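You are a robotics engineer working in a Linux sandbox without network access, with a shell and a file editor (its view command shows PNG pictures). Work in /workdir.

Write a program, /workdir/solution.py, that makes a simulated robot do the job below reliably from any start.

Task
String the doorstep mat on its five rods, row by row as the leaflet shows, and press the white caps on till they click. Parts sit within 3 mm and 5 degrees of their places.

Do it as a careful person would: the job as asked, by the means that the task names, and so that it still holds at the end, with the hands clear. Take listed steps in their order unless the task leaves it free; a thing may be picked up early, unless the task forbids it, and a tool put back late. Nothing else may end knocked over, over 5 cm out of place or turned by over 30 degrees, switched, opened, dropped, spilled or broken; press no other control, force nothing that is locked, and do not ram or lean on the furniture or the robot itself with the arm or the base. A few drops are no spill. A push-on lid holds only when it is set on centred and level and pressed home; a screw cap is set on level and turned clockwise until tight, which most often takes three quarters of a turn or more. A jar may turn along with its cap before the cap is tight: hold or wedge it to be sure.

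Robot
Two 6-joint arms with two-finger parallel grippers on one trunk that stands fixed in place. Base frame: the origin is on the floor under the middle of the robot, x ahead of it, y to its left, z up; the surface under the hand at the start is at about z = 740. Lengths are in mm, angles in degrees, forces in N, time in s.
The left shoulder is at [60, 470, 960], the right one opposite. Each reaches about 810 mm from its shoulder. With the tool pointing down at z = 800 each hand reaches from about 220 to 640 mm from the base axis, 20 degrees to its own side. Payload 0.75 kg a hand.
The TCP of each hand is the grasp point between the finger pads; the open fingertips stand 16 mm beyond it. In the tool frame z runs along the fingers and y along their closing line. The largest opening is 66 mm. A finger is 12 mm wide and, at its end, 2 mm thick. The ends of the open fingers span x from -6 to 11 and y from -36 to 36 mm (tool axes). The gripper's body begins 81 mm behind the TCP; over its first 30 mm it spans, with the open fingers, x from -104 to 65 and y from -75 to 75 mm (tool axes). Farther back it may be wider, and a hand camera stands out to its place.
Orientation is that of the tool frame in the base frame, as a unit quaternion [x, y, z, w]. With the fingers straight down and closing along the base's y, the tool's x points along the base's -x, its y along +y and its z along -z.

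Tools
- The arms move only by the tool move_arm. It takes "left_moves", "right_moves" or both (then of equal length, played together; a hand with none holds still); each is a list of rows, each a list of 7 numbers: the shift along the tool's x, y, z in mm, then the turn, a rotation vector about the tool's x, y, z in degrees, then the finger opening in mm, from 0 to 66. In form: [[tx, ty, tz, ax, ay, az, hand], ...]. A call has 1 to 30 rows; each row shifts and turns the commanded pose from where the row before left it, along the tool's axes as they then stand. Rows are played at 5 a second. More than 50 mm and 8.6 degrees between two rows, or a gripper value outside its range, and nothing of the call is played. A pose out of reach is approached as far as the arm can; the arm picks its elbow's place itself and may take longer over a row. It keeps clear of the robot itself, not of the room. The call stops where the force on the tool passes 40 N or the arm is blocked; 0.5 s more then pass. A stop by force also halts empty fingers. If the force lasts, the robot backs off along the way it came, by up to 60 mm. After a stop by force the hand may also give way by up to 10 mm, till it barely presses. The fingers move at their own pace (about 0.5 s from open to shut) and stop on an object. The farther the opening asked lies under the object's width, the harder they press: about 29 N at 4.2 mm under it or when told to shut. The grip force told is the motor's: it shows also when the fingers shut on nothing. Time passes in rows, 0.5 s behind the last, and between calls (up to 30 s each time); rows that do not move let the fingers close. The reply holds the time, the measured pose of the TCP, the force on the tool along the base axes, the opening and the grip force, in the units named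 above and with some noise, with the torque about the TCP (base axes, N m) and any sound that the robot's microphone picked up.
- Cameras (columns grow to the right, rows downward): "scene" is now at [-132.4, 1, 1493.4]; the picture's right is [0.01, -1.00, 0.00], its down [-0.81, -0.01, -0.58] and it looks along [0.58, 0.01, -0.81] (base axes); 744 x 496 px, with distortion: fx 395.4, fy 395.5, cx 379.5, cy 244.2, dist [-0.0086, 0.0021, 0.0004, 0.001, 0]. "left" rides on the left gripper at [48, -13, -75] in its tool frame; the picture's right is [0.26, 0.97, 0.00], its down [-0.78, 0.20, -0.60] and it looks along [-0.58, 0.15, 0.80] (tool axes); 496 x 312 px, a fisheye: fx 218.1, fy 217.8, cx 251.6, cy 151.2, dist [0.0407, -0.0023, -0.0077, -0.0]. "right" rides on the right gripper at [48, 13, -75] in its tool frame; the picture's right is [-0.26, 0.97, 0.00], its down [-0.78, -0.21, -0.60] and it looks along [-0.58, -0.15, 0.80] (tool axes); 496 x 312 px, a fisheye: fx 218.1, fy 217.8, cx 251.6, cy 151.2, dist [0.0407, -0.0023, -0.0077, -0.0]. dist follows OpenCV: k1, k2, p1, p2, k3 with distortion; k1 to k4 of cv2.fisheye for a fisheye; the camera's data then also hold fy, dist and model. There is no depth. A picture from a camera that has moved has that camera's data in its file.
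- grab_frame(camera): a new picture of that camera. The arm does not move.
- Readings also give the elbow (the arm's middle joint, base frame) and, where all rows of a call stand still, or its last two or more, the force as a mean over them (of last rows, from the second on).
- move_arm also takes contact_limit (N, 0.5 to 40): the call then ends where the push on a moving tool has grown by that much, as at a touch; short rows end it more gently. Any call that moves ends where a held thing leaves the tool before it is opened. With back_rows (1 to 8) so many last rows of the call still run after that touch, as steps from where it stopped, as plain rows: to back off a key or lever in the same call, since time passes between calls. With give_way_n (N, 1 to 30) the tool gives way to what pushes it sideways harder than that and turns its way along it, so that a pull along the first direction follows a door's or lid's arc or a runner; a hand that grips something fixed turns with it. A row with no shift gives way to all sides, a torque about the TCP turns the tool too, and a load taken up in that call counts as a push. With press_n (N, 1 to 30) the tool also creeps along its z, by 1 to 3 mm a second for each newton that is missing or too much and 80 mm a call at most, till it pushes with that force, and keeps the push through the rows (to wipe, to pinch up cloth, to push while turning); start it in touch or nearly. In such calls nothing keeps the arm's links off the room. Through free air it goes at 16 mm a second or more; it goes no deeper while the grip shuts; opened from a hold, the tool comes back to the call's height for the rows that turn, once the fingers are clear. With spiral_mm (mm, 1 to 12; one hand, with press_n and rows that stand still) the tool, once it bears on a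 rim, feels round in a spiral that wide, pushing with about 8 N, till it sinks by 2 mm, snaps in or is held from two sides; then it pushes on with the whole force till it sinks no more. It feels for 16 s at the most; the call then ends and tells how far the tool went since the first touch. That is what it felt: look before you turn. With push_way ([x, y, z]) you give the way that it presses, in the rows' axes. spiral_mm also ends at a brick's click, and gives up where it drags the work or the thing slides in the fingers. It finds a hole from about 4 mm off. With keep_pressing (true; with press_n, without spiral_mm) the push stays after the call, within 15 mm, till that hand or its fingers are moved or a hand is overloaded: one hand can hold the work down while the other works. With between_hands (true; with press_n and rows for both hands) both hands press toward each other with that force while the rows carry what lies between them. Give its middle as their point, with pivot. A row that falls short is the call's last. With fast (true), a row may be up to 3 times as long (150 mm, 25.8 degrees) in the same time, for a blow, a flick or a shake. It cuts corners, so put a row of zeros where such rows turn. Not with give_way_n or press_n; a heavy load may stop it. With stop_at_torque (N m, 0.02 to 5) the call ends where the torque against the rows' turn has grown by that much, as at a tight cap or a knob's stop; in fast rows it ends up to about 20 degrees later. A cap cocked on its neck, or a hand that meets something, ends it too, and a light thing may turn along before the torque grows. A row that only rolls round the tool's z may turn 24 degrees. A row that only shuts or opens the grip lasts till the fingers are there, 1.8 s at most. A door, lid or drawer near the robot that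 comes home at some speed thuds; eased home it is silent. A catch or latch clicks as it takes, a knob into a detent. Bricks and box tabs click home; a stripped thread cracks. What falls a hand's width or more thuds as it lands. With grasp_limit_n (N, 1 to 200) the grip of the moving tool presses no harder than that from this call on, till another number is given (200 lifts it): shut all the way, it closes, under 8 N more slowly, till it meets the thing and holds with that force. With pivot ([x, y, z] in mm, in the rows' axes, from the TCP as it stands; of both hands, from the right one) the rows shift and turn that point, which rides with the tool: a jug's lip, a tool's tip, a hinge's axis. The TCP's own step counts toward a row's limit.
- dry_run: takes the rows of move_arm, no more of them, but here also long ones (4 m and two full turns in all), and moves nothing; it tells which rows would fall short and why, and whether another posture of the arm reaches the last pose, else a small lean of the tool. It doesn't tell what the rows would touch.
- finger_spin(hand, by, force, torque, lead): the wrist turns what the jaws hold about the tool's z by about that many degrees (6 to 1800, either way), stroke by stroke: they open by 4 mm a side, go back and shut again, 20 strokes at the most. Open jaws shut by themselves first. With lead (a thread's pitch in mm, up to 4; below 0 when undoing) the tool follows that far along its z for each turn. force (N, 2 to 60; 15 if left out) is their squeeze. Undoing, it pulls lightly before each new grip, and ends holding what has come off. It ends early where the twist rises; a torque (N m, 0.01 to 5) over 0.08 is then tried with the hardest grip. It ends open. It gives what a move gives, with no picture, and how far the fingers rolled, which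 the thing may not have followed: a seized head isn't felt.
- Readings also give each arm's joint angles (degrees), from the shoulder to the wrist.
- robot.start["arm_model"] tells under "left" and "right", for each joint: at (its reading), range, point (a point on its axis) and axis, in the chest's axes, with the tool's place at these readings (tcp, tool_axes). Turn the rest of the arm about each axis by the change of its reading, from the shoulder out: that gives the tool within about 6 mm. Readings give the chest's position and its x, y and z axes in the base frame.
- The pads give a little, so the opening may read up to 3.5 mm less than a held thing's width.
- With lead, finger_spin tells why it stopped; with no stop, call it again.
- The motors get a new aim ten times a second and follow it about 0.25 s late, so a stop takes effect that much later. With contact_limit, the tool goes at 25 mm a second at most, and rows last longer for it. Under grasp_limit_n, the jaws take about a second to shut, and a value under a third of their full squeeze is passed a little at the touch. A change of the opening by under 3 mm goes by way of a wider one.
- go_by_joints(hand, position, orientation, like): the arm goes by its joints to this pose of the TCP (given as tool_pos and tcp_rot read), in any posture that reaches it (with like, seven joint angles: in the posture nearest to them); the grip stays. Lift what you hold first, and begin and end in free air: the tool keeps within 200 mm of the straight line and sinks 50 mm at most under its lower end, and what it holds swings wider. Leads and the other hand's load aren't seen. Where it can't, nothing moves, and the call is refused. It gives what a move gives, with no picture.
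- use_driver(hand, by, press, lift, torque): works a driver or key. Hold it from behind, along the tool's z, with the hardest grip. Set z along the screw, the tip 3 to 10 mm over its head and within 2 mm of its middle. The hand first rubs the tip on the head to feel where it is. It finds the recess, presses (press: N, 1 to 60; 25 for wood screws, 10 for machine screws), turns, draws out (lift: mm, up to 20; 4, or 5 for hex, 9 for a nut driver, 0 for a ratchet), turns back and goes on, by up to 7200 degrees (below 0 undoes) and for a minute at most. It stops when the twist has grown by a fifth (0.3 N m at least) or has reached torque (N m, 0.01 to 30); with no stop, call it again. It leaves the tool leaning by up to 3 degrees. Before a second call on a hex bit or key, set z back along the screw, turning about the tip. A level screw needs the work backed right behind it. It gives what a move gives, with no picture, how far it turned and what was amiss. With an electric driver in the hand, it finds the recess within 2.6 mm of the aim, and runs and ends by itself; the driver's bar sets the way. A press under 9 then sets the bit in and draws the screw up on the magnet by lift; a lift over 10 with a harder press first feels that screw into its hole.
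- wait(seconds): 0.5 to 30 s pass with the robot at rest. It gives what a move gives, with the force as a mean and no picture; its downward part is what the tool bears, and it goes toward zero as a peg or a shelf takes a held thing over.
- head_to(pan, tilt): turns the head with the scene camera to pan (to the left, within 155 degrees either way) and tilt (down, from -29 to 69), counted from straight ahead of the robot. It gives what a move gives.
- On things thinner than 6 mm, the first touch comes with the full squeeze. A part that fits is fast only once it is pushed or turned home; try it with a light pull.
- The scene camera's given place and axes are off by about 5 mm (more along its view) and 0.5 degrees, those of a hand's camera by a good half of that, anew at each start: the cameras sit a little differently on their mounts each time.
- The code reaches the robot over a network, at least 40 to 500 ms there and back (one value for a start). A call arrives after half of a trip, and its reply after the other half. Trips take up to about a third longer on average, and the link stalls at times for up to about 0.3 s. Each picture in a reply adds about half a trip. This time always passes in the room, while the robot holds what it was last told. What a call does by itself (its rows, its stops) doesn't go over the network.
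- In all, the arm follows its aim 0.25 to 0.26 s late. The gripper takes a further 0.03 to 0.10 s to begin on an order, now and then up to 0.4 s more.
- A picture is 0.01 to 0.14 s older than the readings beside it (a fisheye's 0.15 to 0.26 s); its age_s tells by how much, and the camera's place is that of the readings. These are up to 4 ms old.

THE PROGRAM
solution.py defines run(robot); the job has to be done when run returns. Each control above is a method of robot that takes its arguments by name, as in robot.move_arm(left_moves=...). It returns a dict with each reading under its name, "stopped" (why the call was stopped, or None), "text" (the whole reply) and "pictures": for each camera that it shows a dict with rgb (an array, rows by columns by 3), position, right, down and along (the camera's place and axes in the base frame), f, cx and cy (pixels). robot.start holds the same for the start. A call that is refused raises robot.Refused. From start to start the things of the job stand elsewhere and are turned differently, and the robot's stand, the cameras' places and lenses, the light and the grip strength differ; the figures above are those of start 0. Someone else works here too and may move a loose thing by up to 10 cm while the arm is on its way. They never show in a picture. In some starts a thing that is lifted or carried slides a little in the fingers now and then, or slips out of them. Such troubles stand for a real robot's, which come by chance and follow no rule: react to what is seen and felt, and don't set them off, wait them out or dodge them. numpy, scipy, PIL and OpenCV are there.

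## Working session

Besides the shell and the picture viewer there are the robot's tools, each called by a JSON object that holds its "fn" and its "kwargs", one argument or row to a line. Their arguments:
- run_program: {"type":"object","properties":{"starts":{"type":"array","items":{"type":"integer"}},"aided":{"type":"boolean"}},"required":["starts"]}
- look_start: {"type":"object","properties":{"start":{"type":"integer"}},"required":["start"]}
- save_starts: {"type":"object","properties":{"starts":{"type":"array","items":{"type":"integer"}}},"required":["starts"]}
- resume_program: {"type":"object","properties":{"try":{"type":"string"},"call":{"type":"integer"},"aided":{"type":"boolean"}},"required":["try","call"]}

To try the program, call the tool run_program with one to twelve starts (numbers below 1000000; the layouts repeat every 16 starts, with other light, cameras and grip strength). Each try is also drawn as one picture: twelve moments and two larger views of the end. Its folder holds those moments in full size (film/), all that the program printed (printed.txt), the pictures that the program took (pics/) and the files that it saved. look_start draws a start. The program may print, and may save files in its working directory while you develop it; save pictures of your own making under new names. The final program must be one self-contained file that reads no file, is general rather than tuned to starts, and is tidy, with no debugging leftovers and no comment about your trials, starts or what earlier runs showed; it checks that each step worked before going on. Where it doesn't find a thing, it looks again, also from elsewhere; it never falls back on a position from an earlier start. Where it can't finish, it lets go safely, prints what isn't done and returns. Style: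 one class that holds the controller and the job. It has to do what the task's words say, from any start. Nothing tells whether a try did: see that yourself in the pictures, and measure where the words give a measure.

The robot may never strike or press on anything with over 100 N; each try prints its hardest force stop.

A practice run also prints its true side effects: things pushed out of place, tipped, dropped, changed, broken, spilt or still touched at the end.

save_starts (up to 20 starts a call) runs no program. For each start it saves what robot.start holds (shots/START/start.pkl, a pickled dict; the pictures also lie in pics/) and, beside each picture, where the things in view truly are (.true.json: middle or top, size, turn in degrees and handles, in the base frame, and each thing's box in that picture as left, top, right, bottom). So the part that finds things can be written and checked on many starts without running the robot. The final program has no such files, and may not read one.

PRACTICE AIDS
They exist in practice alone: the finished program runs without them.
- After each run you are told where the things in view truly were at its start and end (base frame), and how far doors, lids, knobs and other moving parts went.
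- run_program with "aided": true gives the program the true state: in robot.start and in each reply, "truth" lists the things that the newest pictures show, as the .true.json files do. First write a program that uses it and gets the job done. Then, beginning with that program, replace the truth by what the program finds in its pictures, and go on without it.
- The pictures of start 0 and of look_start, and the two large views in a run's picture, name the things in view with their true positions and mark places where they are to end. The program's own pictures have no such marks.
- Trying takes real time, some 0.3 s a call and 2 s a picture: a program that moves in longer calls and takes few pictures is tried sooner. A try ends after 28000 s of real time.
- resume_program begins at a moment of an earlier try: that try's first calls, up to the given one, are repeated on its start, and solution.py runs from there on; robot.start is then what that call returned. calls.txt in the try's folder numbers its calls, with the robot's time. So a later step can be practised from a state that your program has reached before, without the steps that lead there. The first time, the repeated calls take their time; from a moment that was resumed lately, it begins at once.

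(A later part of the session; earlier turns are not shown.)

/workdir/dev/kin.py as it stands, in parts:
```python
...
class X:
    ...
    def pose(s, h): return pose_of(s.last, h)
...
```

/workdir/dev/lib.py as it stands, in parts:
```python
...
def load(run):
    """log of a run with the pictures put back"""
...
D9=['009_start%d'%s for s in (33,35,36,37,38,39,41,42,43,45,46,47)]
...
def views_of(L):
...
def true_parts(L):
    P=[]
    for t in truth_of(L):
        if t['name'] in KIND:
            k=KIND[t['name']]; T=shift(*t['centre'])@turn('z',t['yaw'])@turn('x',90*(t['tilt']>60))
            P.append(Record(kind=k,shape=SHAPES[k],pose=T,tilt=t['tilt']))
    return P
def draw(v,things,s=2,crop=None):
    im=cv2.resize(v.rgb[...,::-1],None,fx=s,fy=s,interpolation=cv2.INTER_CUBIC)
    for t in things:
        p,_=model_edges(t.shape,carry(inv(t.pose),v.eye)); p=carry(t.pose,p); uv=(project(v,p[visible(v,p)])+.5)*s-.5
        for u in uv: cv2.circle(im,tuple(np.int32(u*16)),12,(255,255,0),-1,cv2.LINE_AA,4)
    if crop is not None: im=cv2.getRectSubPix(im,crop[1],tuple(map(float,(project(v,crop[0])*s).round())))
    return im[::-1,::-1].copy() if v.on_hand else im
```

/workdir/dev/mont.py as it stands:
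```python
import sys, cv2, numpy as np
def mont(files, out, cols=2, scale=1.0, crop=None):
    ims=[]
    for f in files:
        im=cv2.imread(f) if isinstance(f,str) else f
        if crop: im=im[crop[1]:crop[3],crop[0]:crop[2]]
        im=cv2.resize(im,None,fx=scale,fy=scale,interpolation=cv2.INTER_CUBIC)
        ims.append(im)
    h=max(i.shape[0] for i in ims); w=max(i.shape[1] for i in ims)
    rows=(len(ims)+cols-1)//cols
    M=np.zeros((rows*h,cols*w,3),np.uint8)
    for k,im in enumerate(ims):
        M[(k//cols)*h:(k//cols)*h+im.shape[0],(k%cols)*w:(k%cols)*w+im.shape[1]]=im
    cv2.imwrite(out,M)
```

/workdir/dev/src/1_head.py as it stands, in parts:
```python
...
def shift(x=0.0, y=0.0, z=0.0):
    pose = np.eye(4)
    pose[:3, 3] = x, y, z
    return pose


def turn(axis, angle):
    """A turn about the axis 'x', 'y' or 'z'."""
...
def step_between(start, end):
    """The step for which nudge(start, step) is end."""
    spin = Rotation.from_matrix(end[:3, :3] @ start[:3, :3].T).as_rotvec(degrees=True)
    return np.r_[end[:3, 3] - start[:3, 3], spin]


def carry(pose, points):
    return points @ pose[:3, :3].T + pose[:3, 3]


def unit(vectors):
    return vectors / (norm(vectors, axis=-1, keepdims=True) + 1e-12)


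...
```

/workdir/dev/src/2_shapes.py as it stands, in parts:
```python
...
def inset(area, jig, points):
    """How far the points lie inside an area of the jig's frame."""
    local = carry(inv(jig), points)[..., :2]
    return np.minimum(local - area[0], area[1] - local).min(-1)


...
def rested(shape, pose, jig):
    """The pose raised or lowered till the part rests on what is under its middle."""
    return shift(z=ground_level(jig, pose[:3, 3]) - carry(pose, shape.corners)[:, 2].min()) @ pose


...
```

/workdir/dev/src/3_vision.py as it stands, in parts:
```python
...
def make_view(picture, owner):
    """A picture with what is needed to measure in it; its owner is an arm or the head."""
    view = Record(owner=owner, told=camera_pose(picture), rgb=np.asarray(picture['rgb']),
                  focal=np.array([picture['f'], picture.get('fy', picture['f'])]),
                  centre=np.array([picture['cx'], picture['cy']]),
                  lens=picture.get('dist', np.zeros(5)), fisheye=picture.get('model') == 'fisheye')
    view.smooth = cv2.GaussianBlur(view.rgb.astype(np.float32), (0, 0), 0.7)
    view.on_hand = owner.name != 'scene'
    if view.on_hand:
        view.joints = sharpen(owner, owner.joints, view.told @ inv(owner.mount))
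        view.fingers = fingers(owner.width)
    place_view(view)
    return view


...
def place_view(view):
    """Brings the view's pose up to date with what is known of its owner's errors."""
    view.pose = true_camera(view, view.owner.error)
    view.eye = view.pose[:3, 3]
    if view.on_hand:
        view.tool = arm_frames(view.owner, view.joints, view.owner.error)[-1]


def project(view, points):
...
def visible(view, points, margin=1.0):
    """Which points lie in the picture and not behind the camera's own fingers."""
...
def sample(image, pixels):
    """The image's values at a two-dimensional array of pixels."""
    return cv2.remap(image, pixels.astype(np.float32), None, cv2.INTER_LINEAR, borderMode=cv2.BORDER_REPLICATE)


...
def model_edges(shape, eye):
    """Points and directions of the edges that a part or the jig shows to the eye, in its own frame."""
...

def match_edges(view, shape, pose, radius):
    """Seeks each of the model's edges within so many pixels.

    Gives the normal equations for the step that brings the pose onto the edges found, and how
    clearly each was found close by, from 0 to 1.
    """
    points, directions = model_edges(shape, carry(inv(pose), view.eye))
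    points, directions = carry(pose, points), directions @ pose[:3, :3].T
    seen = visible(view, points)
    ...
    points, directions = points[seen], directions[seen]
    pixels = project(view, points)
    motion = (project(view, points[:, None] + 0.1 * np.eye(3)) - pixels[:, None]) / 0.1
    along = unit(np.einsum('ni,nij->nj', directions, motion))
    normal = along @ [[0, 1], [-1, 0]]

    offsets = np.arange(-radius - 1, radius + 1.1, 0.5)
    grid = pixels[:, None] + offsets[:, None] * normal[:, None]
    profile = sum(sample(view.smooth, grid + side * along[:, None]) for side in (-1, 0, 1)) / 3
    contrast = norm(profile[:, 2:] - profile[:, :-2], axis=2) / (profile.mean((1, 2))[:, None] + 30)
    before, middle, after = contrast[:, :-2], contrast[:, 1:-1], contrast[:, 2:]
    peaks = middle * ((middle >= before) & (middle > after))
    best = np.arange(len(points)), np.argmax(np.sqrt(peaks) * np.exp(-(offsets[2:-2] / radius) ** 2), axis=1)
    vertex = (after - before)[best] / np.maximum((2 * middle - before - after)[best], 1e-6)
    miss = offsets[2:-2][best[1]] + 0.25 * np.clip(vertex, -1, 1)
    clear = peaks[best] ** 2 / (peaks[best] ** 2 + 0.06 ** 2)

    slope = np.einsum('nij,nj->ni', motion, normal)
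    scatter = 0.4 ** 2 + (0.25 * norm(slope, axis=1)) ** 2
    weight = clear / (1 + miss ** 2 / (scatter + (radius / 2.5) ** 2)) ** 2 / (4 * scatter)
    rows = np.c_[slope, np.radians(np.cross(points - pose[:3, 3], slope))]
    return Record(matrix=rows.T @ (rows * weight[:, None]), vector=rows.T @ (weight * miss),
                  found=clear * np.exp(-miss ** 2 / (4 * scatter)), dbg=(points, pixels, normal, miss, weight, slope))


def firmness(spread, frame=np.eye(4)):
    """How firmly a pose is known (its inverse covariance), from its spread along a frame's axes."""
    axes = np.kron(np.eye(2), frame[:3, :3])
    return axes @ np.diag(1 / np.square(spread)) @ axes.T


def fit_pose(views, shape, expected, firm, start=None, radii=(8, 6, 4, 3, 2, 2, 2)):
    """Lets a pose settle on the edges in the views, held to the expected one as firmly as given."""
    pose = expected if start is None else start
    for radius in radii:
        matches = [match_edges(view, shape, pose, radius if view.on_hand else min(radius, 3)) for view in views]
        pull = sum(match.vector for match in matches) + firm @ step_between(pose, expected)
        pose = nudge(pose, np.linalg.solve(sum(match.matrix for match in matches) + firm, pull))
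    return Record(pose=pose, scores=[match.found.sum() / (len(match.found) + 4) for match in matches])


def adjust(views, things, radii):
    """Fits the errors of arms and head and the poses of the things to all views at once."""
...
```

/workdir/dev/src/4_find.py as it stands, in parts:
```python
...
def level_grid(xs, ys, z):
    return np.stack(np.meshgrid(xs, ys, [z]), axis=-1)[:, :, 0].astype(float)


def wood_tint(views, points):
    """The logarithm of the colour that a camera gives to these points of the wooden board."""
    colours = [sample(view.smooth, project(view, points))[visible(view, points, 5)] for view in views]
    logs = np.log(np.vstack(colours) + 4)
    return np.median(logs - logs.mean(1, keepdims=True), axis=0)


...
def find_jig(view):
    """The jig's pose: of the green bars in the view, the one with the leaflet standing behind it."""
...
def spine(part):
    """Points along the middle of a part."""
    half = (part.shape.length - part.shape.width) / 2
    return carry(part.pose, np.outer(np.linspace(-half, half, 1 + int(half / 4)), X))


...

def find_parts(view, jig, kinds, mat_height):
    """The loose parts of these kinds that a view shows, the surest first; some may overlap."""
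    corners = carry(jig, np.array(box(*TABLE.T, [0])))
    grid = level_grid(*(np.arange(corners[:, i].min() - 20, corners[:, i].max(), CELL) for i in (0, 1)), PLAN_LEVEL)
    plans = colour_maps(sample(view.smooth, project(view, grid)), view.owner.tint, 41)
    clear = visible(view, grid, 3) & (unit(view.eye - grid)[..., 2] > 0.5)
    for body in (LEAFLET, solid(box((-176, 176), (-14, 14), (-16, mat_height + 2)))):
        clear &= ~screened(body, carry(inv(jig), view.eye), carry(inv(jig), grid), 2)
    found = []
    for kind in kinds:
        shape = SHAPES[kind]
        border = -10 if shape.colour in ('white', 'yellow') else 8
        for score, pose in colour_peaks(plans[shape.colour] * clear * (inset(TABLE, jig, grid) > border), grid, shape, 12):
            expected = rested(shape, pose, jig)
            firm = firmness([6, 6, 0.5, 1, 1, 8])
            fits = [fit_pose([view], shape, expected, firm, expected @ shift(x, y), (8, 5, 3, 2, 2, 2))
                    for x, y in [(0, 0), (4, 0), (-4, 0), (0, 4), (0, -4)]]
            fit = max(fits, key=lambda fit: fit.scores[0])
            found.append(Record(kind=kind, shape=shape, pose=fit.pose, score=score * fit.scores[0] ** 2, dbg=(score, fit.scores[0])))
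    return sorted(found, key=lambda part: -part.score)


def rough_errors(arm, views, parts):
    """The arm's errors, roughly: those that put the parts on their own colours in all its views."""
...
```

```bash
cd /workdir; cat > dev/t.py <<'E'
from lib import *
import time
from multiprocessing import Pool
def align(P,T):
    A=[];B=[]
    for p in P:
        u=min([u for u in T if u.kind==p.kind],key=lambda u:norm(u.pose[:3,3]-p.pose[:3,3]))
        if norm(u.pose[:3,3]-p.pose[:3,3])<25: A.append(p.pose[:3,3]); B.append(u.pose[:3,3])
    A=np.array(A);B=np.array(B); R=Rotation.align_vectors(B-B.mean(0),A-A.mean(0))[0]; W=np.eye(4); W[:3,:3]=R.as_matrix(); W[:3,3]=B.mean(0)-R.apply(A.mean(0))
    return W,norm(carry(W,A)-B,axis=1)
def one(r):
    L=load(r); O,V=views_of(L); v=V[0]; T=true_parts(L); t=time.time()
    v.owner.tint=wood_tint([v],level_grid(np.arange(320,640,10),np.arange(-300,300,10),BOARD_TOP))
    jig=find_jig(v); F=find_parts(v,jig,SHAPES,0); P=[]
    for f in F:
        if f.score>0.3 and all(gap(f,p)>-8 for p in P): P.append(f)
    W=[v]; ro={}
    for n in ('left','right'):
        a=O[n]; A=[u for u in V if u.owner is a][:18]; a.tint=wood_tint(A,carry(jig,level_grid(np.arange(-400,401,20),np.arange(60,240,20),-30)))
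        a.error=ro[n]=rough_errors(a,A[:5],P); W+=A
        for u in A: place_view(u); u.p0=u.pose
    t1=time.time()
    S=[p for p in P if inset(BOARD,jig,spine(p)).min()>15]
    for p in S: p.expected=p.pose=rested(p.shape,shift(*p.pose[:3,3])@turn('z',np.degrees(np.arctan2(p.pose[1,0],p.pose[0,0]))),jig); p.firm=firmness([30,30,.05,.05,.05,30])
    J=Record(shape=JIG,pose=jig,expected=jig,firm=firmness([30,30,.3,.02,.02,30]))
    adjust(W,S+[J],[10,8,6,5,4,3,3,2,2,2,2])
    M,e=align(S,T); o='%s jig %s err %.2f/%.2f t %.0f %.0f'%(r[9:],(M@J.pose)[:3,3].round(1),e.mean(),e.max(),t1-t,time.time()-t1)
    for n in ('left','right'):
        A=[u for u in W if u.owner is O[n]]
        sc=[np.concatenate([match_edges(u,p.shape,p.pose,2).found for p in S if norm(p.pose[:3,3]-u.eye)<400]+[[]]) for u in A]
        o+='\n   %s sc %.2f rough %.0fmm %.1fdeg '%(n[0],np.concatenate(sc).mean(),max(norm(step_between(u.p0,u.pose)[:3]) for u in A),max(norm(step_between(u.p0,u.pose)[3:]) for u in A))+' '.join('%.1f'%x for x in O[n].error[[0,1,2,3,4,5,7,8,9,10,12,13,14,15,16,18,19,20,21,22,23]])
    pickle.dump(({n:vars(a) for n,a in O.items()},J.pose,[(p.kind,p.pose) for p in S],M),open('cal_%s.p'%r,'wb'))
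    return o
for o in Pool(2).imap(one,D9): print(o)
E
cd dev; rm -f tp_*.pkl cal_004*.pkl; export OMP_NUM_THREADS=1; time python t.py
```

```text
33 jig [555.9 -17.  778.8] err 0.60/1.25 t 2 5
   l sc 0.76 rough 13mm 1.8deg 0.1 0.3 -0.5 -0.2 -1.4 -2.5 -0.3 0.2 0.5 -0.2 -3.4 1.3 0.9 -0.0 0.0 4.1 1.1 -0.2 -0.1 -0.4 -0.1
   r sc 0.75 rough 8mm 2.1deg -0.6 -0.3 0.1 1.4 1.4 -1.0 -0.1 -0.9 -1.5 -0.7 3.9 1.5 1.6 -0.3 0.3 1.2 -1.0 -2.3 -0.2 -0.4 0.0
35 jig [556.  -14.2 780. ] err 2.33/3.03 t 2 5
   l sc 0.73 rough 11mm 0.5deg 0.0 0.7 -0.5 -0.0 -0.6 -3.3 -0.4 -0.4 -0.5 0.2 -6.5 5.1 0.7 -0.1 -0.2 4.4 0.2 -4.7 0.0 -0.2 -0.1
   r sc 0.71 rough 7mm 2.1deg -0.1 -0.2 0.2 -0.2 0.3 1.8 -0.2 -0.5 -1.4 -0.2 -0.0 3.7 4.6 -0.3 0.5 -2.2 1.4 2.6 -0.1 -0.1 -0.0
36 jig [606.2  33.2 778.8] err 0.71/1.24 t 2 4
   l sc 0.82 rough 9mm 0.8deg 0.6 -0.6 0.1 -0.3 1.3 1.9 0.1 -1.2 -0.6 0.7 -3.5 5.1 0.9 0.2 0.7 1.7 -0.3 -3.0 -0.2 -0.1 0.0
   r sc 0.81 rough 9mm 1.2deg 0.2 0.4 -0.0 0.4 1.4 -0.6 -0.4 -1.1 -0.3 0.7 2.5 4.2 3.4 -0.3 0.1 0.6 2.5 -1.2 0.2 -0.2 -0.0
37 jig [555.9 -16.7 778.7] err 0.52/1.21 t 2 5
   l sc 0.78 rough 7mm 1.4deg 0.2 0.2 0.2 0.1 1.7 0.4 -0.3 -0.4 1.2 0.7 2.8 3.0 2.5 -0.0 0.1 1.8 -1.3 -2.3 0.1 -0.1 0.0
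   r sc 0.77 rough 7mm 1.9deg -0.8 -0.8 0.4 2.8 1.2 0.7 0.6 -0.6 0.3 -0.3 3.4 -0.1 1.7 0.0 0.5 -2.5 0.3 -0.2 0.1 -0.2 -0.0
38 jig [555.9 182.9 778.9] err 0.43/1.01 t 2 4
   l sc 0.79 rough 9mm 1.8deg 0.1 -0.1 -0.1 0.0 -0.1 5.4 0.0 -0.4 -0.8 0.1 1.1 1.3 0.3 -0.0 0.2 -1.6 -1.5 2.2 -0.3 -0.1 0.1
   r sc 0.80 rough 9mm 1.4deg 0.5 1.0 -0.5 -1.5 -0.1 1.1 -0.5 -0.8 -0.4 -0.0 -1.1 2.2 5.9 -0.2 0.1 -0.1 -3.0 -0.7 -0.1 -0.3 0.1
39 jig [555.8  82.9 779. ] err 0.62/1.34 t 2 4
   l sc 0.71 rough 7mm 0.6deg -0.7 0.4 -0.2 2.2 -0.5 4.0 -0.1 -0.4 -1.0 -0.9 -1.9 -2.9 0.4 0.1 -0.2 2.5 0.0 -1.3 0.1 -0.1 0.0
   r sc 0.78 rough 7mm 1.7deg 0.1 0.5 -0.4 -1.0 -0.0 -1.6 -0.4 -0.3 -0.6 0.4 -2.0 -0.7 4.6 -0.4 0.1 0.6 -2.6 -0.7 0.3 -0.3 0.0
41 jig [555.9  33.4 778.6] err 0.69/0.99 t 2 4
   l sc 0.79 rough 11mm 2.1deg -0.4 0.3 0.7 1.4 -1.8 -0.8 -0.2 -0.4 0.2 -0.1 -8.7 2.9 3.6 0.2 -0.3 4.2 1.0 -1.6 -0.0 -0.1 -0.0
   r sc 0.75 rough 8mm 1.6deg 0.4 0.2 -0.3 -1.3 1.1 -0.1 -0.6 -0.5 0.0 0.6 -2.3 5.7 5.4 -0.4 0.6 -2.0 0.8 -2.6 0.3 0.1 -0.0
42 jig [555.5 -14.4 778.7] err 1.67/2.37 t 2 4
   l sc 0.65 rough 11mm 1.8deg 0.7 -0.2 0.2 -2.9 0.8 -3.8 -0.5 -0.1 -0.6 0.6 3.6 -2.2 0.6 -0.2 0.2 -0.6 1.8 0.9 0.1 -0.4 -0.1
   r sc 0.72 rough 14mm 1.9deg 0.6 0.3 -0.1 -1.5 1.8 -0.1 0.3 0.2 -0.2 -1.2 5.5 -1.3 0.9 -0.3 -0.5 -1.9 -1.5 -0.0 -0.2 0.1 0.0
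43 jig [555.8 -17.  779. ] err 0.59/1.26 t 2 4
   l sc 0.77 rough 13mm 1.6deg -0.2 0.2 0.3 1.9 0.6 -1.5 -0.2 -0.2 0.0 -0.8 3.6 -3.5 0.5 0.2 -0.4 -1.9 -3.4 5.0 0.1 0.1 0.0
   r sc 0.79 rough 7mm 1.2deg -0.4 -0.2 -0.5 1.5 -0.3 1.4 -0.0 -1.0 0.5 0.0 0.5 -0.2 0.8 -0.2 0.5 0.6 0.1 0.1 -0.2 -0.2 0.0
45 jig [556.1 -16.8 778.7] err 0.74/1.17 t 2 4
   l sc 0.78 rough 9mm 1.8deg 1.2 0.7 0.0 -2.9 1.6 -2.0 -0.4 -0.3 -0.5 0.9 1.5 1.0 1.5 -0.3 -0.5 0.6 -2.6 -3.1 0.2 -0.3 0.0
   r sc 0.74 rough 10mm 1.6deg -0.4 -0.5 0.3 2.1 1.5 -0.6 -0.1 -1.0 -1.6 0.4 6.7 -1.2 3.3 -0.4 0.5 5.5 0.2 -2.5 -0.3 -0.2 0.0
46 jig [505.6 -16.9 779. ] err 0.39/0.84 t 2 5
   l sc 0.81 rough 11mm 1.2deg -0.4 -0.1 0.0 2.9 0.9 0.1 -0.1 -0.4 -0.1 -0.4 -0.3 1.1 -0.4 0.3 0.1 3.8 -2.1 -5.5 -0.0 -0.5 0.0
   r sc 0.81 rough 11mm 0.6deg -0.3 -0.0 0.2 2.3 -1.2 4.6 0.1 -0.1 -1.9 -1.1 -0.1 1.1 2.0 -0.1 -0.0 -4.2 0.5 3.9 0.0 -0.3 0.0
47 jig [555.8 -17.3 778.6] err 0.75/1.53 t 2 5
   l sc 0.75 rough 8mm 1.0deg 0.7 0.0 -0.1 -0.9 1.3 -0.6 -0.5 -0.5 -0.3 1.2 3.6 -2.3 1.7 0.1 0.4 2.5 3.5 -3.5 0.0 -0.2 -0.1
   r sc 0.72 rough 7mm 0.6deg 1.1 -0.8 -0.1 -2.8 -1.0 -2.2 0.1 -0.3 -1.2 -0.2 -0.8 0.4 0.5 -0.4 0.7 -1.3 -0.8 0.1 0.1 -0.4 -0.0
real	0m42.995s
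user	1m24.334s
sys	0m0.580s
```

```bash
cd /workdir; cp dev/t.py dev/tcal.py; cat >> dev/lib.py <<'E'
def calibrated(r):
    L=load(r); O,V=views_of(L); A,jig,S,M=pickle.load(open('/workdir/dev/cal_%s.p'%r,'rb'))
    for n in O: O[n].error=A[n]['error']; O[n].tint=A[n]['tint']
    for v in V: place_view(v)
    return L,O,V,Record(kind='jig',shape=JIG,pose=jig),[Record(kind=k,shape=SHAPES[k],pose=p) for k,p in S],M
E
cat > dev/tres.py <<'E'
from lib import *
from collections import defaultdict
R=defaultdict(list)
for r in D9:
    L,O,V,J,S,M=calibrated(r)
    if r[9:] in sys.argv:
        T=true_parts(L)
        for p in S:
            c=(M@p.pose)[:3,3]; print(p.kind[:3],c[:2].round(),min([c-u.pose[:3,3] for u in T],key=norm)[:2].round(1),end='; ')
        print(); continue
    for v in V[1:]:
        for t in S+[J]:
            if norm(t.pose[:3,3]-v.eye)>330: continue
            m=match_edges(v,t.shape,t.pose,3)
            if not len(m.found) or m.found.mean()<.5: continue
            pts,pix,nrm,miss,w,sl=m.dbg; q=carry(inv(t.pose),pts); d=unit(sl)@t.pose[:3,:3]; mm=miss/norm(sl,axis=1); e=carry(inv(t.pose),v.eye)
            for a,n,x,f in zip(q,d,mm,m.found):
                if f<.05: continue
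                if t is J:
                    c=np.array([np.round(a[0]/80)*80,0,a[2]]) if a[2]>1 else np.array([np.clip(a[0],-162,162),0,0]); k='rod' if a[2]>1 else 'end' if abs(a[0])>171 else 'side'
                else:
                    s=t.shape; h=min(s.holes,key=lambda h:abs(h-a[0])); l=(s.length-s.width)/2
                    if np.hypot(a[0]-h,a[1])<4: k='hole'; c=np.array([h,0,a[2]])
                    else: c=np.array([np.clip(a[0],-l,l),0,a[2]]); k=('top' if a[2]>s.height/2-.1 else 'sub' if a[2]>s.height/2-2.1 else 'bot' if a[2]<-s.height/2+2.1 else 'mid')+('' if s.round else ' end' if abs(a[0])>s.length/2-2 else ' side')
                if k!='rod' and k[:3] not in('mid','bot'): k+=' near' if (a-c)@(e-a)>0 else ' far'
                R[t.kind,k].append(x*np.sign(n@(a-c)))
for kind in sorted({k[0] for k in R}): print(kind,' | '.join('%s %.2f~%.2f'%(k[1],np.median(R[k]),np.subtract(*np.percentile(R[k],[75,25]))/1.35) for k in sorted(R) if k[0]==kind and len(R[k])>200))
E
cd dev; python tres.py 35 42; cat > t.py <<'E'
from lib import *
ims=[]
for r,n in (('009_start36',0),('009_start39',1)):
  L,O,V,J,S,M=calibrated(r)
  for k in ('black link','red link','spacer','cap'):
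    c=[(norm(p.pose[:3,3]-v.eye),i,j) for i,v in enumerate(V) for j,p in enumerate(S) if p.kind==k and visible(v,carry(p.pose,p.shape.corners)).all()]
    _,i,j=min(c); ims.append(draw(V[i],[S[j]],3 if 'link' in k else 6,(S[j].pose[:3,3],(400,300))))
mont(ims,'../view/m0.png',4)
v=V[16]; im=draw(v,S+[J],3); g=np.stack(np.meshgrid(np.arange(-300,300,1.),np.arange(-300,300,1.),[100.]),-1)[:,:,0]; g=carry(v.pose,g); m=visible(v,g); e=m^ndimage.binary_erosion(m)
im=im[::-1,::-1].copy()
for u in project(v,g[e]): cv2.circle(im,tuple(np.int32(u*3+1)),1,(0,0,255),-1)
a=cv2.imread('../view/m0.png'); cv2.imwrite('../view/m0.png',np.vstack([a,np.pad(im[::-1,::-1],((0,0),(0,112),(0,0)))]))
E
python t.py
```

```text
edg [413. -70.] [ 0.5 -1. ]; bla [394. 259.] [-0.2  2. ]; spa [499. 147.] [0.8 1.8]; red [ 436. -305.] [ 0.2 -3. ]; spa [377. 158.] [0.  1.7]; cap [ 401. -259.] [-0.2 -2.7]; spa [442. 324.] [-0.1  2.4]; spa [421. 171.] [0.2 1.8]; cap [ 566. -448.] [ 90.2 -41. ]; cap [ 439. -407.] [-0.6 -2.9]; cap [ 620. -326.] [-48.7 120.4]; cap [ 475. -410.] [-0.6 -2.9]; bla [633. 295.] [-0.  3.]; 
red [ 344. -358.] [0.2 1.6]; spa [444.  91.] [-0.3  0. ]; red [ 452. -179.] [0.3 1.7]; bla [488. 112.] [-0.3 -2.3]; spa [470. 336.] [ 0.9 -1.7]; spa [453. 276.] [ 0.6 -1.6]; spa [349. 351.] [ 0.8 -0.9]; cap [ 425. -345.] [0.2 1.8]; bla [672. 371.] [-2.3 -0.4]; cap [ 450. -281.] [-0.   1.7]; cap [ 581. -395.] [57.3 85.6]; cap [ 565. -310.] [114.8 -27.5]; 
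black link bot end -0.38~0.36 | bot side -0.25~0.45 | hole far -0.33~0.35 | hole near -0.47~0.38 | mid end -0.34~0.38 | mid side -0.36~0.54 | sub side far -0.05~0.58 | top end far -0.24~0.34 | top end near 0.00~0.47 | top side far -0.09~0.34 | top side near 0.14~0.50
cap bot -0.06~0.52 | mid -0.22~0.64 | top far -0.09~0.35 | top near 0.15~0.33
edge strip bot side -0.06~0.43 | hole far -0.44~0.34 | hole near -0.65~0.34 | sub side far -0.02~0.33 | top end far 0.12~0.33 | top side far 0.15~0.29 | top side near 0.37~0.32
jig rod -0.18~0.34 | side far 0.03~0.34 | side near 0.00~0.32
red link bot end -0.41~0.45 | bot side -0.25~0.42 | hole far -0.11~0.32 | hole near -0.43~0.35 | mid end -0.07~0.49 | mid side -0.27~0.53 | sub side far -0.02~0.52 | top end far 0.02~0.35 | top end near -0.10~0.37 | top side far 0.10~0.35 | top side near 0.12~0.39
spacer bot -0.09~0.32 | hole far -0.53~0.26 | hole near -0.50~0.27 | mid -0.12~0.48 | top far 0.11~0.23 | top near 0.10~0.24
```

View /workdir/view/m0.png

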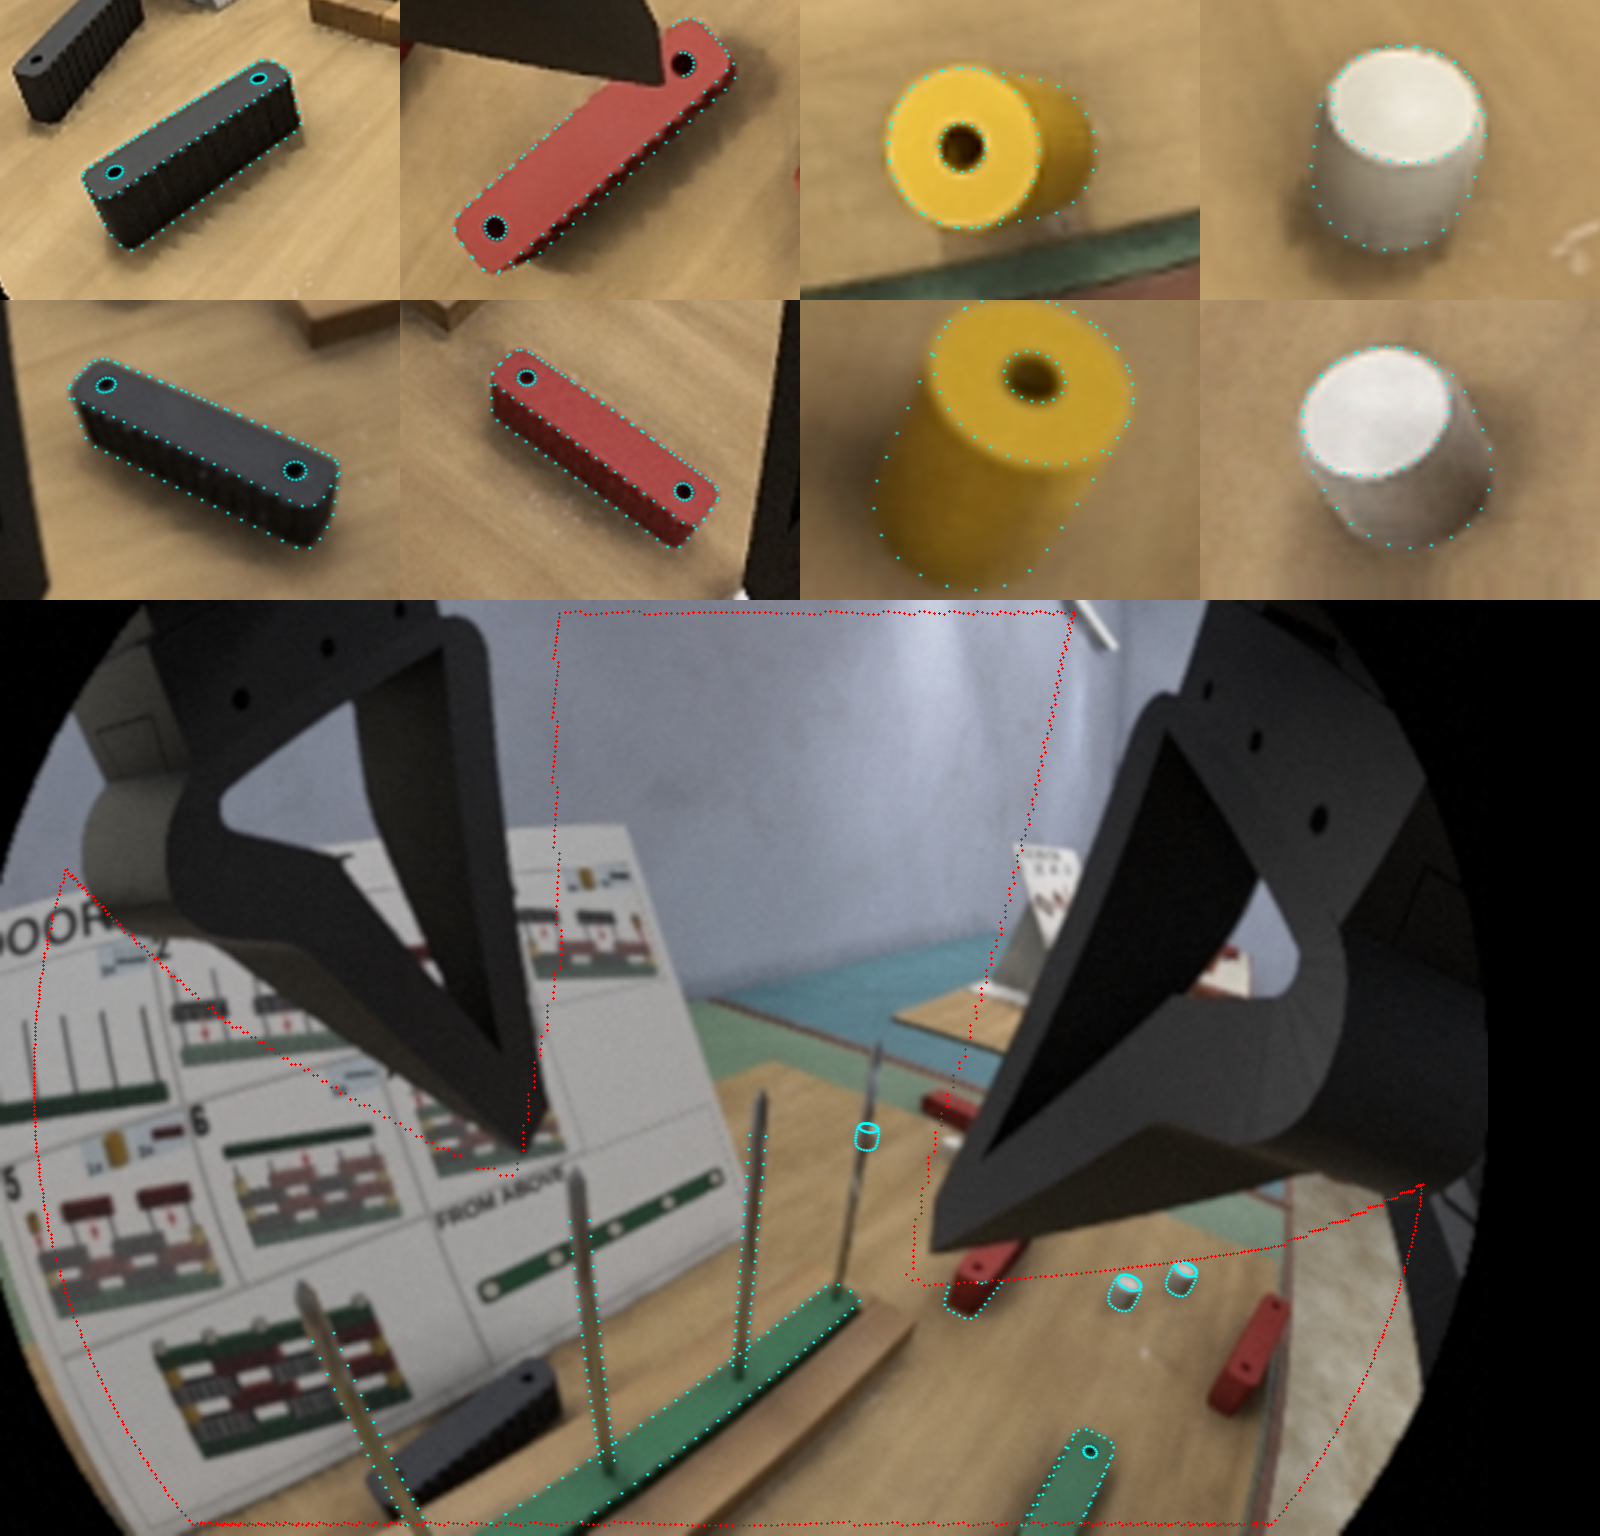

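```bash
cd /workdir/dev; python - <<'E'
s=open('src/3_vision.py').read()
s=s.replace('''    view.on_hand = owner.name''','''    view.linear = cv2.GaussianBlur((view.rgb.astype(np.float32) / 255) ** 2.2, (0, 0), 0.7)
    view.on_hand = owner.name''')
s=s.replace('sum(sample(view.smooth, grid + side','sum(sample(view.linear, grid + side')
s=s.replace('(profile.mean((1, 2))[:, None] + 30)','(profile.mean((1, 2))[:, None] + 0.01)').replace('0.06 ** 2)\n\n    slope','0.15 ** 2)\n\n    slope')
open('src/3_vision.py','w').write(s)
s=open('tcal.py').read()
s=s.replace("adjust(W,S+[J],[10,8,6,5,4,3,3,2,2,2,2])","""adjust(W,S,[10,8,8,6,6,5,5,4,4,3,3])
    J.pose=max([fit_pose([v,W[15],W[16],W[-4],W[-3]],JIG,jig,J.firm,jig@shift(x),(6,4,3,2,2)) for x in (-9,-6,-3,0,3,6,9)],key=lambda f:sum(f.scores)).pose
    adjust(W,S+[J],[4,3,3,2,2,2,2])""").replace("o+='\\n   %s sc","o+=' | %s sc").replace("[[0,1,2,3,4,5,7,8,9,10,12,13,14,15,16,18,19,20,21,22,23]]","[[8,9,15,16,18,19,20,22]]").replace(" rough %.0fmm %.1fdeg "," %.0f %.1f: ")
open('tcal.py','w').write(s)
E
export OMP_NUM_THREADS=1; python tcal.py; python tres.py
```

```text
33 jig [555.9 -16.9 779.5] err 0.41/0.73 t 2 7 | l sc 0.82 13 1.9: 0.5 0.9 -0.2 -0.2 4.0 1.1 -0.2 -0.4 | r sc 0.75 8 2.0: -0.9 -1.5 -0.3 0.2 1.2 -1.1 -2.4 -0.4
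35 jig [556.  -16.8 779.6] err 0.20/0.50 t 2 7 | l sc 0.80 13 0.5: 0.1 0.1 -0.1 -0.4 4.3 0.1 -4.5 -0.2 | r sc 0.75 9 2.1: -0.3 -1.0 -0.2 -0.2 -2.7 1.4 2.5 -0.1
36 jig [604.   34.6 779.9] err 1.79/2.49 t 2 6 | l sc 0.83 9 1.0: -1.1 -0.9 0.2 0.8 1.8 -0.7 -2.6 -0.2 | r sc 0.80 11 1.5: -0.6 0.4 -0.5 -0.0 0.9 2.2 -1.4 -0.3
37 jig [559.7 -16.  778.6] err 0.28/0.68 t 2 8 | l sc 0.79 9 1.5: -0.1 1.6 -0.2 -0.2 1.5 -1.2 -2.1 -0.1 | r sc 0.76 8 1.9: -0.3 0.4 0.0 0.5 -2.7 0.2 0.1 -0.2
38 jig [555.6 176.9 779.7] err 0.38/0.82 t 2 7 | l sc 0.80 9 1.8: -0.2 -0.6 -0.1 0.1 -1.6 -1.4 2.2 -0.1 | r sc 0.78 10 1.6: -0.8 -0.2 -0.2 0.3 -0.0 -3.2 -1.0 -0.3
39 jig [556.   83.  779.2] err 0.38/0.66 t 2 7 | l sc 0.76 7 0.6: -0.2 -0.7 0.1 -0.1 2.3 -0.0 -1.2 -0.1 | r sc 0.77 7 1.8: -0.3 -0.7 -0.4 0.1 0.5 -2.6 -0.7 -0.3
41 jig [552.1  33.4 779.2] err 0.45/0.69 t 2 7 | l sc 0.83 11 2.1: -0.1 0.6 0.1 -0.5 4.0 1.0 -1.2 -0.0 | r sc 0.74 8 1.6: -0.6 -0.5 -0.4 0.5 -2.2 0.7 -2.8 0.1
42 jig [555.9 -16.6 779.6] err 0.48/0.76 t 2 7 | l sc 0.77 15 1.9: -0.5 -0.7 -0.3 0.1 -0.6 2.2 -0.0 -0.4 | r sc 0.72 13 1.8: -0.1 -0.8 -0.3 -0.4 -1.7 -1.5 -0.0 0.1
43 jig [558.7 -22.5 777.9] err 0.42/1.00 t 2 7 | l sc 0.81 14 1.5: 0.1 0.7 0.1 -0.5 -2.0 -3.5 5.5 0.1 | r sc 0.79 7 1.1: -0.9 1.1 -0.2 0.4 0.6 0.3 0.4 -0.2
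45 jig [559.2 -16.3 778.5] err 0.48/0.79 t 2 7 | l sc 0.81 10 1.9: -0.1 -0.6 -0.5 -0.8 0.3 -2.7 -3.0 -0.3 | r sc 0.75 10 1.7: -0.9 -2.2 -0.4 0.6 5.3 0.2 -2.4 -0.2
46 jig [505.7 -16.9 779.4] err 0.28/0.92 t 2 7 | l sc 0.82 11 1.2: -0.4 0.1 0.3 0.1 3.7 -2.1 -5.5 -0.5 | r sc 0.79 11 0.6: 0.1 -1.6 -0.1 -0.1 -4.2 0.4 4.0 -0.3
47 jig [555.9 -17.2 779.1] err 0.33/0.71 t 2 8 | l sc 0.78 8 1.0: -0.3 0.4 -0.0 0.3 2.3 3.6 -3.3 -0.2 | r sc 0.75 7 0.7: -0.4 -0.8 -0.4 0.7 -1.3 -0.7 0.0 -0.4
black link bot end -0.02~0.31 | bot side 0.13~0.36 | hole far 0.06~0.31 | hole near 0.05~0.31 | mid end -0.09~0.36 | mid side -0.07~0.48 | sub side far 0.11~0.61 | top end far -0.17~0.32 | top end near -0.05~0.51 | top side far -0.05~0.34 | top side near -0.14~0.41
cap bot 0.01~0.55 | mid -0.32~0.70 | sub far -0.18~0.30 | top far -0.20~0.35 | top near -0.01~0.34
edge strip bot side 0.32~0.45 | hole far -0.09~0.27 | hole near -0.14~0.27 | sub side far -0.00~0.37 | top end far 0.15~0.31 | top side far 0.22~0.30 | top side near 0.14~0.28
jig rod -0.05~0.31 | side far -0.04~0.36 | side near -0.10~0.29
red link bot end -0.17~0.45 | bot side 0.01~0.42 | hole far 0.17~0.29 | hole near -0.03~0.30 | mid end 0.11~0.51 | mid side -0.11~0.53 | sub side far -0.17~0.59 | top end far 0.02~0.36 | top end near -0.30~0.36 | top side far 0.07~0.36 | top side near -0.09~0.31
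spacer bot 0.06~0.33 | hole far -0.23~0.23 | hole near -0.24~0.22 | mid -0.04~0.55 | top far 0.01~0.21 | top near -0.03~0.22
```

```bash
cd /workdir/dev; python - <<'E'
s=open('src/3_vision.py').read()
a=s.index('def match_edges'); b=s.index('def firmness')
s=s[:a]+'''def common_offsets(clearness, offsets, slope, radius):
    """Where each edge lies at the one shift of the whole model that brings the most of them onto edges."""
    ways = slope @ np.linalg.eigh(slope.T @ slope)[1][:, 1:] / np.median(norm(slope, axis=1))
    shifts = np.array(list(product(np.arange(-radius, radius + 1), repeat=2)))
    tried = shifts @ ways.T
    columns = np.clip(np.rint((tried - offsets[0]) * 2).astype(int), 0, len(offsets) - 1)
    scores = clearness[np.arange(len(slope)), columns].sum(1)
    return tried[np.argmax(scores * (1 - 0.1 * (norm(shifts, axis=1) / radius) ** 2))]


def match_edges(view, shape, pose, radius):
    """Seeks each of the model's edges within so many pixels.

    Gives the normal equations for the step that brings the pose onto the edges found, and a
    score from 0 to 1 for how well the pose fits as it is.
    """
    points, directions = model_edges(shape, carry(inv(pose), view.eye))
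    points, directions = carry(pose, points), directions @ pose[:3, :3].T
    seen = visible(view, points)
    if seen.sum() < 16:
        return Record(matrix=np.zeros((6, 6)), vector=np.zeros(6), score=0.0)
    points, directions = points[seen], directions[seen]
    pixels = project(view, points)
    motion = (project(view, points[:, None] + 0.1 * np.eye(3)) - pixels[:, None]) / 0.1
    along = unit(np.einsum('ni,nij->nj', directions, motion))
    normal = along @ [[0, 1], [-1, 0]]
    slope = np.einsum('nij,nj->ni', motion, normal)

    offsets = np.arange(-radius - 2, radius + 2.1, 0.5)
    grid = pixels[:, None] + offsets[:, None] * normal[:, None]
    profile = sum(sample(view.linear, grid + side * along[:, None]) for side in (-1, 0, 1)) / 3
    level = (profile[:, 2:] + profile[:, :-2]).mean(2) / 4 + profile.mean((1, 2))[:, None] / 2
    contrast = norm(profile[:, 2:] - profile[:, :-2], axis=2) / (level + 0.01)
    before, middle, after, offsets = contrast[:, :-2], contrast[:, 1:-1], contrast[:, 2:], offsets[2:-2]
    agreed = np.zeros(len(points))
    if radius > 3:
        agreed = common_offsets(middle / (middle + 0.5), offsets, slope, radius)
    window = 1.5 + radius / 4
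    peaks = middle * ((middle >= before) & (middle > after))
    choice = np.argmax(np.sqrt(peaks) * np.exp(-((offsets - agreed[:, None]) / window) ** 2), axis=1)
    best = np.arange(len(points)), choice
    vertex = (after - before)[best] / np.maximum((2 * middle - before - after)[best], 1e-6)
    miss = offsets[choice] + 0.25 * np.clip(vertex, -1, 1)
    clear = peaks[best] ** 2 / (peaks[best] ** 2 + 0.15 ** 2)

    scatter = 0.4 ** 2 + (0.25 * norm(slope, axis=1)) ** 2
    trust = clear / (1 + (miss - agreed) ** 2 / (scatter + (window / 2.5) ** 2)) ** 2
    weight = trust * min(1, 2 * trust.mean()) ** 2 / (4 * scatter)
    rows = np.c_[slope, np.radians(np.cross(points - pose[:3, 3], slope))]
    return Record(matrix=rows.T @ (rows * weight[:, None]), vector=rows.T @ (weight * miss),
                  score=clear @ np.exp(-miss ** 2 / (4 * scatter)) / (len(miss) + 4), dbg=(points, pixels, normal, miss, trust, slope))


'''+s[b:]
s=s.replace("radii=(8, 6, 4, 3, 2, 2, 2)","radii=(12, 8, 5, 4, 3, 2, 2, 2)").replace("[match.found.sum() / (len(match.found) + 4) for match in matches]","[match.score for match in matches]").replace("min(radius, 3)","min(radius, 4)")
open('src/3_vision.py','w').write(s)
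s=open('src/4_find.py').read()
a=s.index('            expected = rested(shape, pose, jig)'); b=s.index('            found.append')
s=s[:a]+'''            fit = measure_loose([view], shape, pose, jig)
'''+s[b:]
s=s.replace('''def find_parts(''','''def heading(direction):
    return np.degrees(np.arctan2(direction[1], direction[0]))


def measure_loose(views, shape, near, jig):
    """The pose of a part on the table about where near is, however it stands, lies or leans."""
    place = shift(*near[:3, 3]) @ turn('z', heading(near[:3, 0]))
    depths = inset(BOARD, jig, carry(place, shape.corners))
    on_edge = depths.min() < 6 and depths.max() > -6
    stances = [(0, 0)]
    if not shape.round:
        stances += [(0, 90)]
    elif len(views) > 1:
        stances += product(range(0, 360, 30), [35, 90] if on_edge else [90])
        stances += [(0, 180)] * (shape.colour == 'white')
    firm = firmness([8, 8, 3, 10, 10, 12] if on_edge else [8, 8, 0.7, 0.5, 0.5, 12])
    fits = []
    for yaw, roll in stances:
        expected = rested(shape, place @ turn('z', yaw) @ turn('x', roll), jig)
        fits.append(fit_pose(views, shape, expected, firm))
        fits[-1].merit = np.mean(fits[-1].scores) + 0.02 * (roll == 0)
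        if roll == 0 and fits[-1].merit > 0.75:
            break
    return max(fits, key=lambda fit: fit.merit)


def find_parts(''')
open('src/4_find.py','w').write(s)
s=open('tcal.py').read()
a=s.index('    adjust(W,S,'); b=s.index('    M,e=align')
s=s[:a]+"    adjust(W,S+[J],[12,10,8,8,6,6,4,4,3,2,2,2])\n"+s[b:]
s=s.replace("rough_errors(a,A[:5],P)","rough_errors(a,A[:8],P)").replace("np.concatenate([match_edges(u,p.shape,p.pose,2).found for p in S if norm(p.pose[:3,3]-u.eye)<400]+[[]])","[x for x in [match_edges(u,p.shape,p.pose,2).score for p in S if norm(p.pose[:3,3]-u.eye)<400] if x]")
open('tcal.py','w').write(s)
s=open('tres.py').read()
s=s.replace("not len(m.found) or m.found.mean()<.5","m.score<.5").replace("mm,m.found","mm,w")
open('tres.py','w').write(s)
E
export OMP_NUM_THREADS=1; python tcal.py
```

```text
33 jig [555.9 -16.9 778.9] err 0.56/1.22 t 2 5 | l sc 0.73 11 1.5: 0.3 0.5 -0.1 -0.1 4.1 1.1 -0.3 -0.4 | r sc 0.69 10 1.0: -1.0 -1.6 -0.3 0.3 1.1 -0.9 -2.3 -0.4
35 jig [556.  -16.9 779. ] err 0.26/0.53 t 2 5 | l sc 0.71 12 0.8: -0.1 -0.1 -0.0 -0.3 4.4 0.1 -4.5 -0.2 | r sc 0.69 6 1.3: -0.4 -1.0 -0.3 -0.2 -2.7 1.4 2.4 -0.1
36 jig [606.1  33.2 778.9] err 0.71/1.49 t 2 5 | l sc 0.74 12 0.6: -1.1 -0.7 0.2 0.6 1.7 -0.3 -3.0 -0.1 | r sc 0.73 8 1.0: -0.9 0.0 -0.2 -0.1 0.6 2.5 -1.2 -0.2
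37 jig [555.8 -16.7 778.7] err 0.51/1.23 t 2 6 | l sc 0.74 8 1.5: -0.5 1.1 0.0 0.1 1.7 -1.3 -2.3 -0.1 | r sc 0.70 6 1.6: -0.6 0.4 -0.0 0.6 -2.5 0.3 -0.0 -0.2
38 jig [556.  183.  778.9] err 0.40/0.87 t 2 5 | l sc 0.73 6 0.9: -0.4 -0.7 -0.0 0.1 -1.6 -1.5 2.3 -0.1 | r sc 0.72 9 1.2: -0.8 -0.3 -0.3 0.2 -0.1 -3.0 -0.6 -0.3
39 jig [555.8  82.9 779. ] err 0.49/1.18 t 2 5 | l sc 0.69 6 0.5: -0.4 -0.8 0.1 -0.2 2.4 0.0 -1.3 -0.1 | r sc 0.72 10 1.1: -0.2 -0.6 -0.4 0.1 0.6 -2.6 -0.7 -0.3
41 jig [556.   33.3 778.6] err 0.59/0.88 t 2 5 | l sc 0.77 18 1.0: -0.4 0.0 0.2 -0.3 4.2 1.0 -1.8 -0.1 | r sc 0.68 8 1.8: -0.6 0.1 -0.3 0.5 -2.0 0.8 -2.7 0.1
42 jig [555.8 -16.7 779.1] err 0.54/0.83 t 2 5 | l sc 0.67 11 2.1: -0.5 -0.3 -0.2 0.2 -0.6 2.1 0.3 -0.4 | r sc 0.65 11 1.3: 0.2 -1.2 -0.2 -0.3 -1.9 -1.4 0.5 0.1
43 jig [555.8 -17.  779. ] err 0.58/1.25 t 2 5 | l sc 0.70 13 0.9: -0.3 0.1 0.2 -0.4 -1.9 -3.4 5.0 0.1 | r sc 0.71 6 1.1: -1.0 0.4 -0.2 0.6 0.6 0.2 0.3 -0.2
45 jig [556.  -16.9 778.8] err 0.72/1.18 t 2 5 | l sc 0.74 11 1.6: -0.3 -0.6 -0.3 -0.5 0.6 -2.6 -3.1 -0.3 | r sc 0.67 7 1.6: -0.9 -1.6 -0.4 0.6 5.5 0.2 -2.3 -0.2
46 jig [505.6 -17.  779.1] err 0.44/0.86 t 2 5 | l sc 0.75 9 0.8: -0.5 -0.2 0.3 0.1 3.9 -2.2 -5.5 -0.5 | r sc 0.73 11 0.6: -0.0 -1.8 -0.0 -0.1 -4.2 0.5 3.9 -0.3
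47 jig [555.9 -17.3 778.6] err 0.69/1.55 t 2 6 | l sc 0.71 9 1.1: -0.4 -0.2 0.0 0.3 2.4 3.5 -3.4 -0.2 | r sc 0.67 7 0.8: -0.3 -1.0 -0.4 0.7 -1.3 -0.7 0.1 -0.4
```

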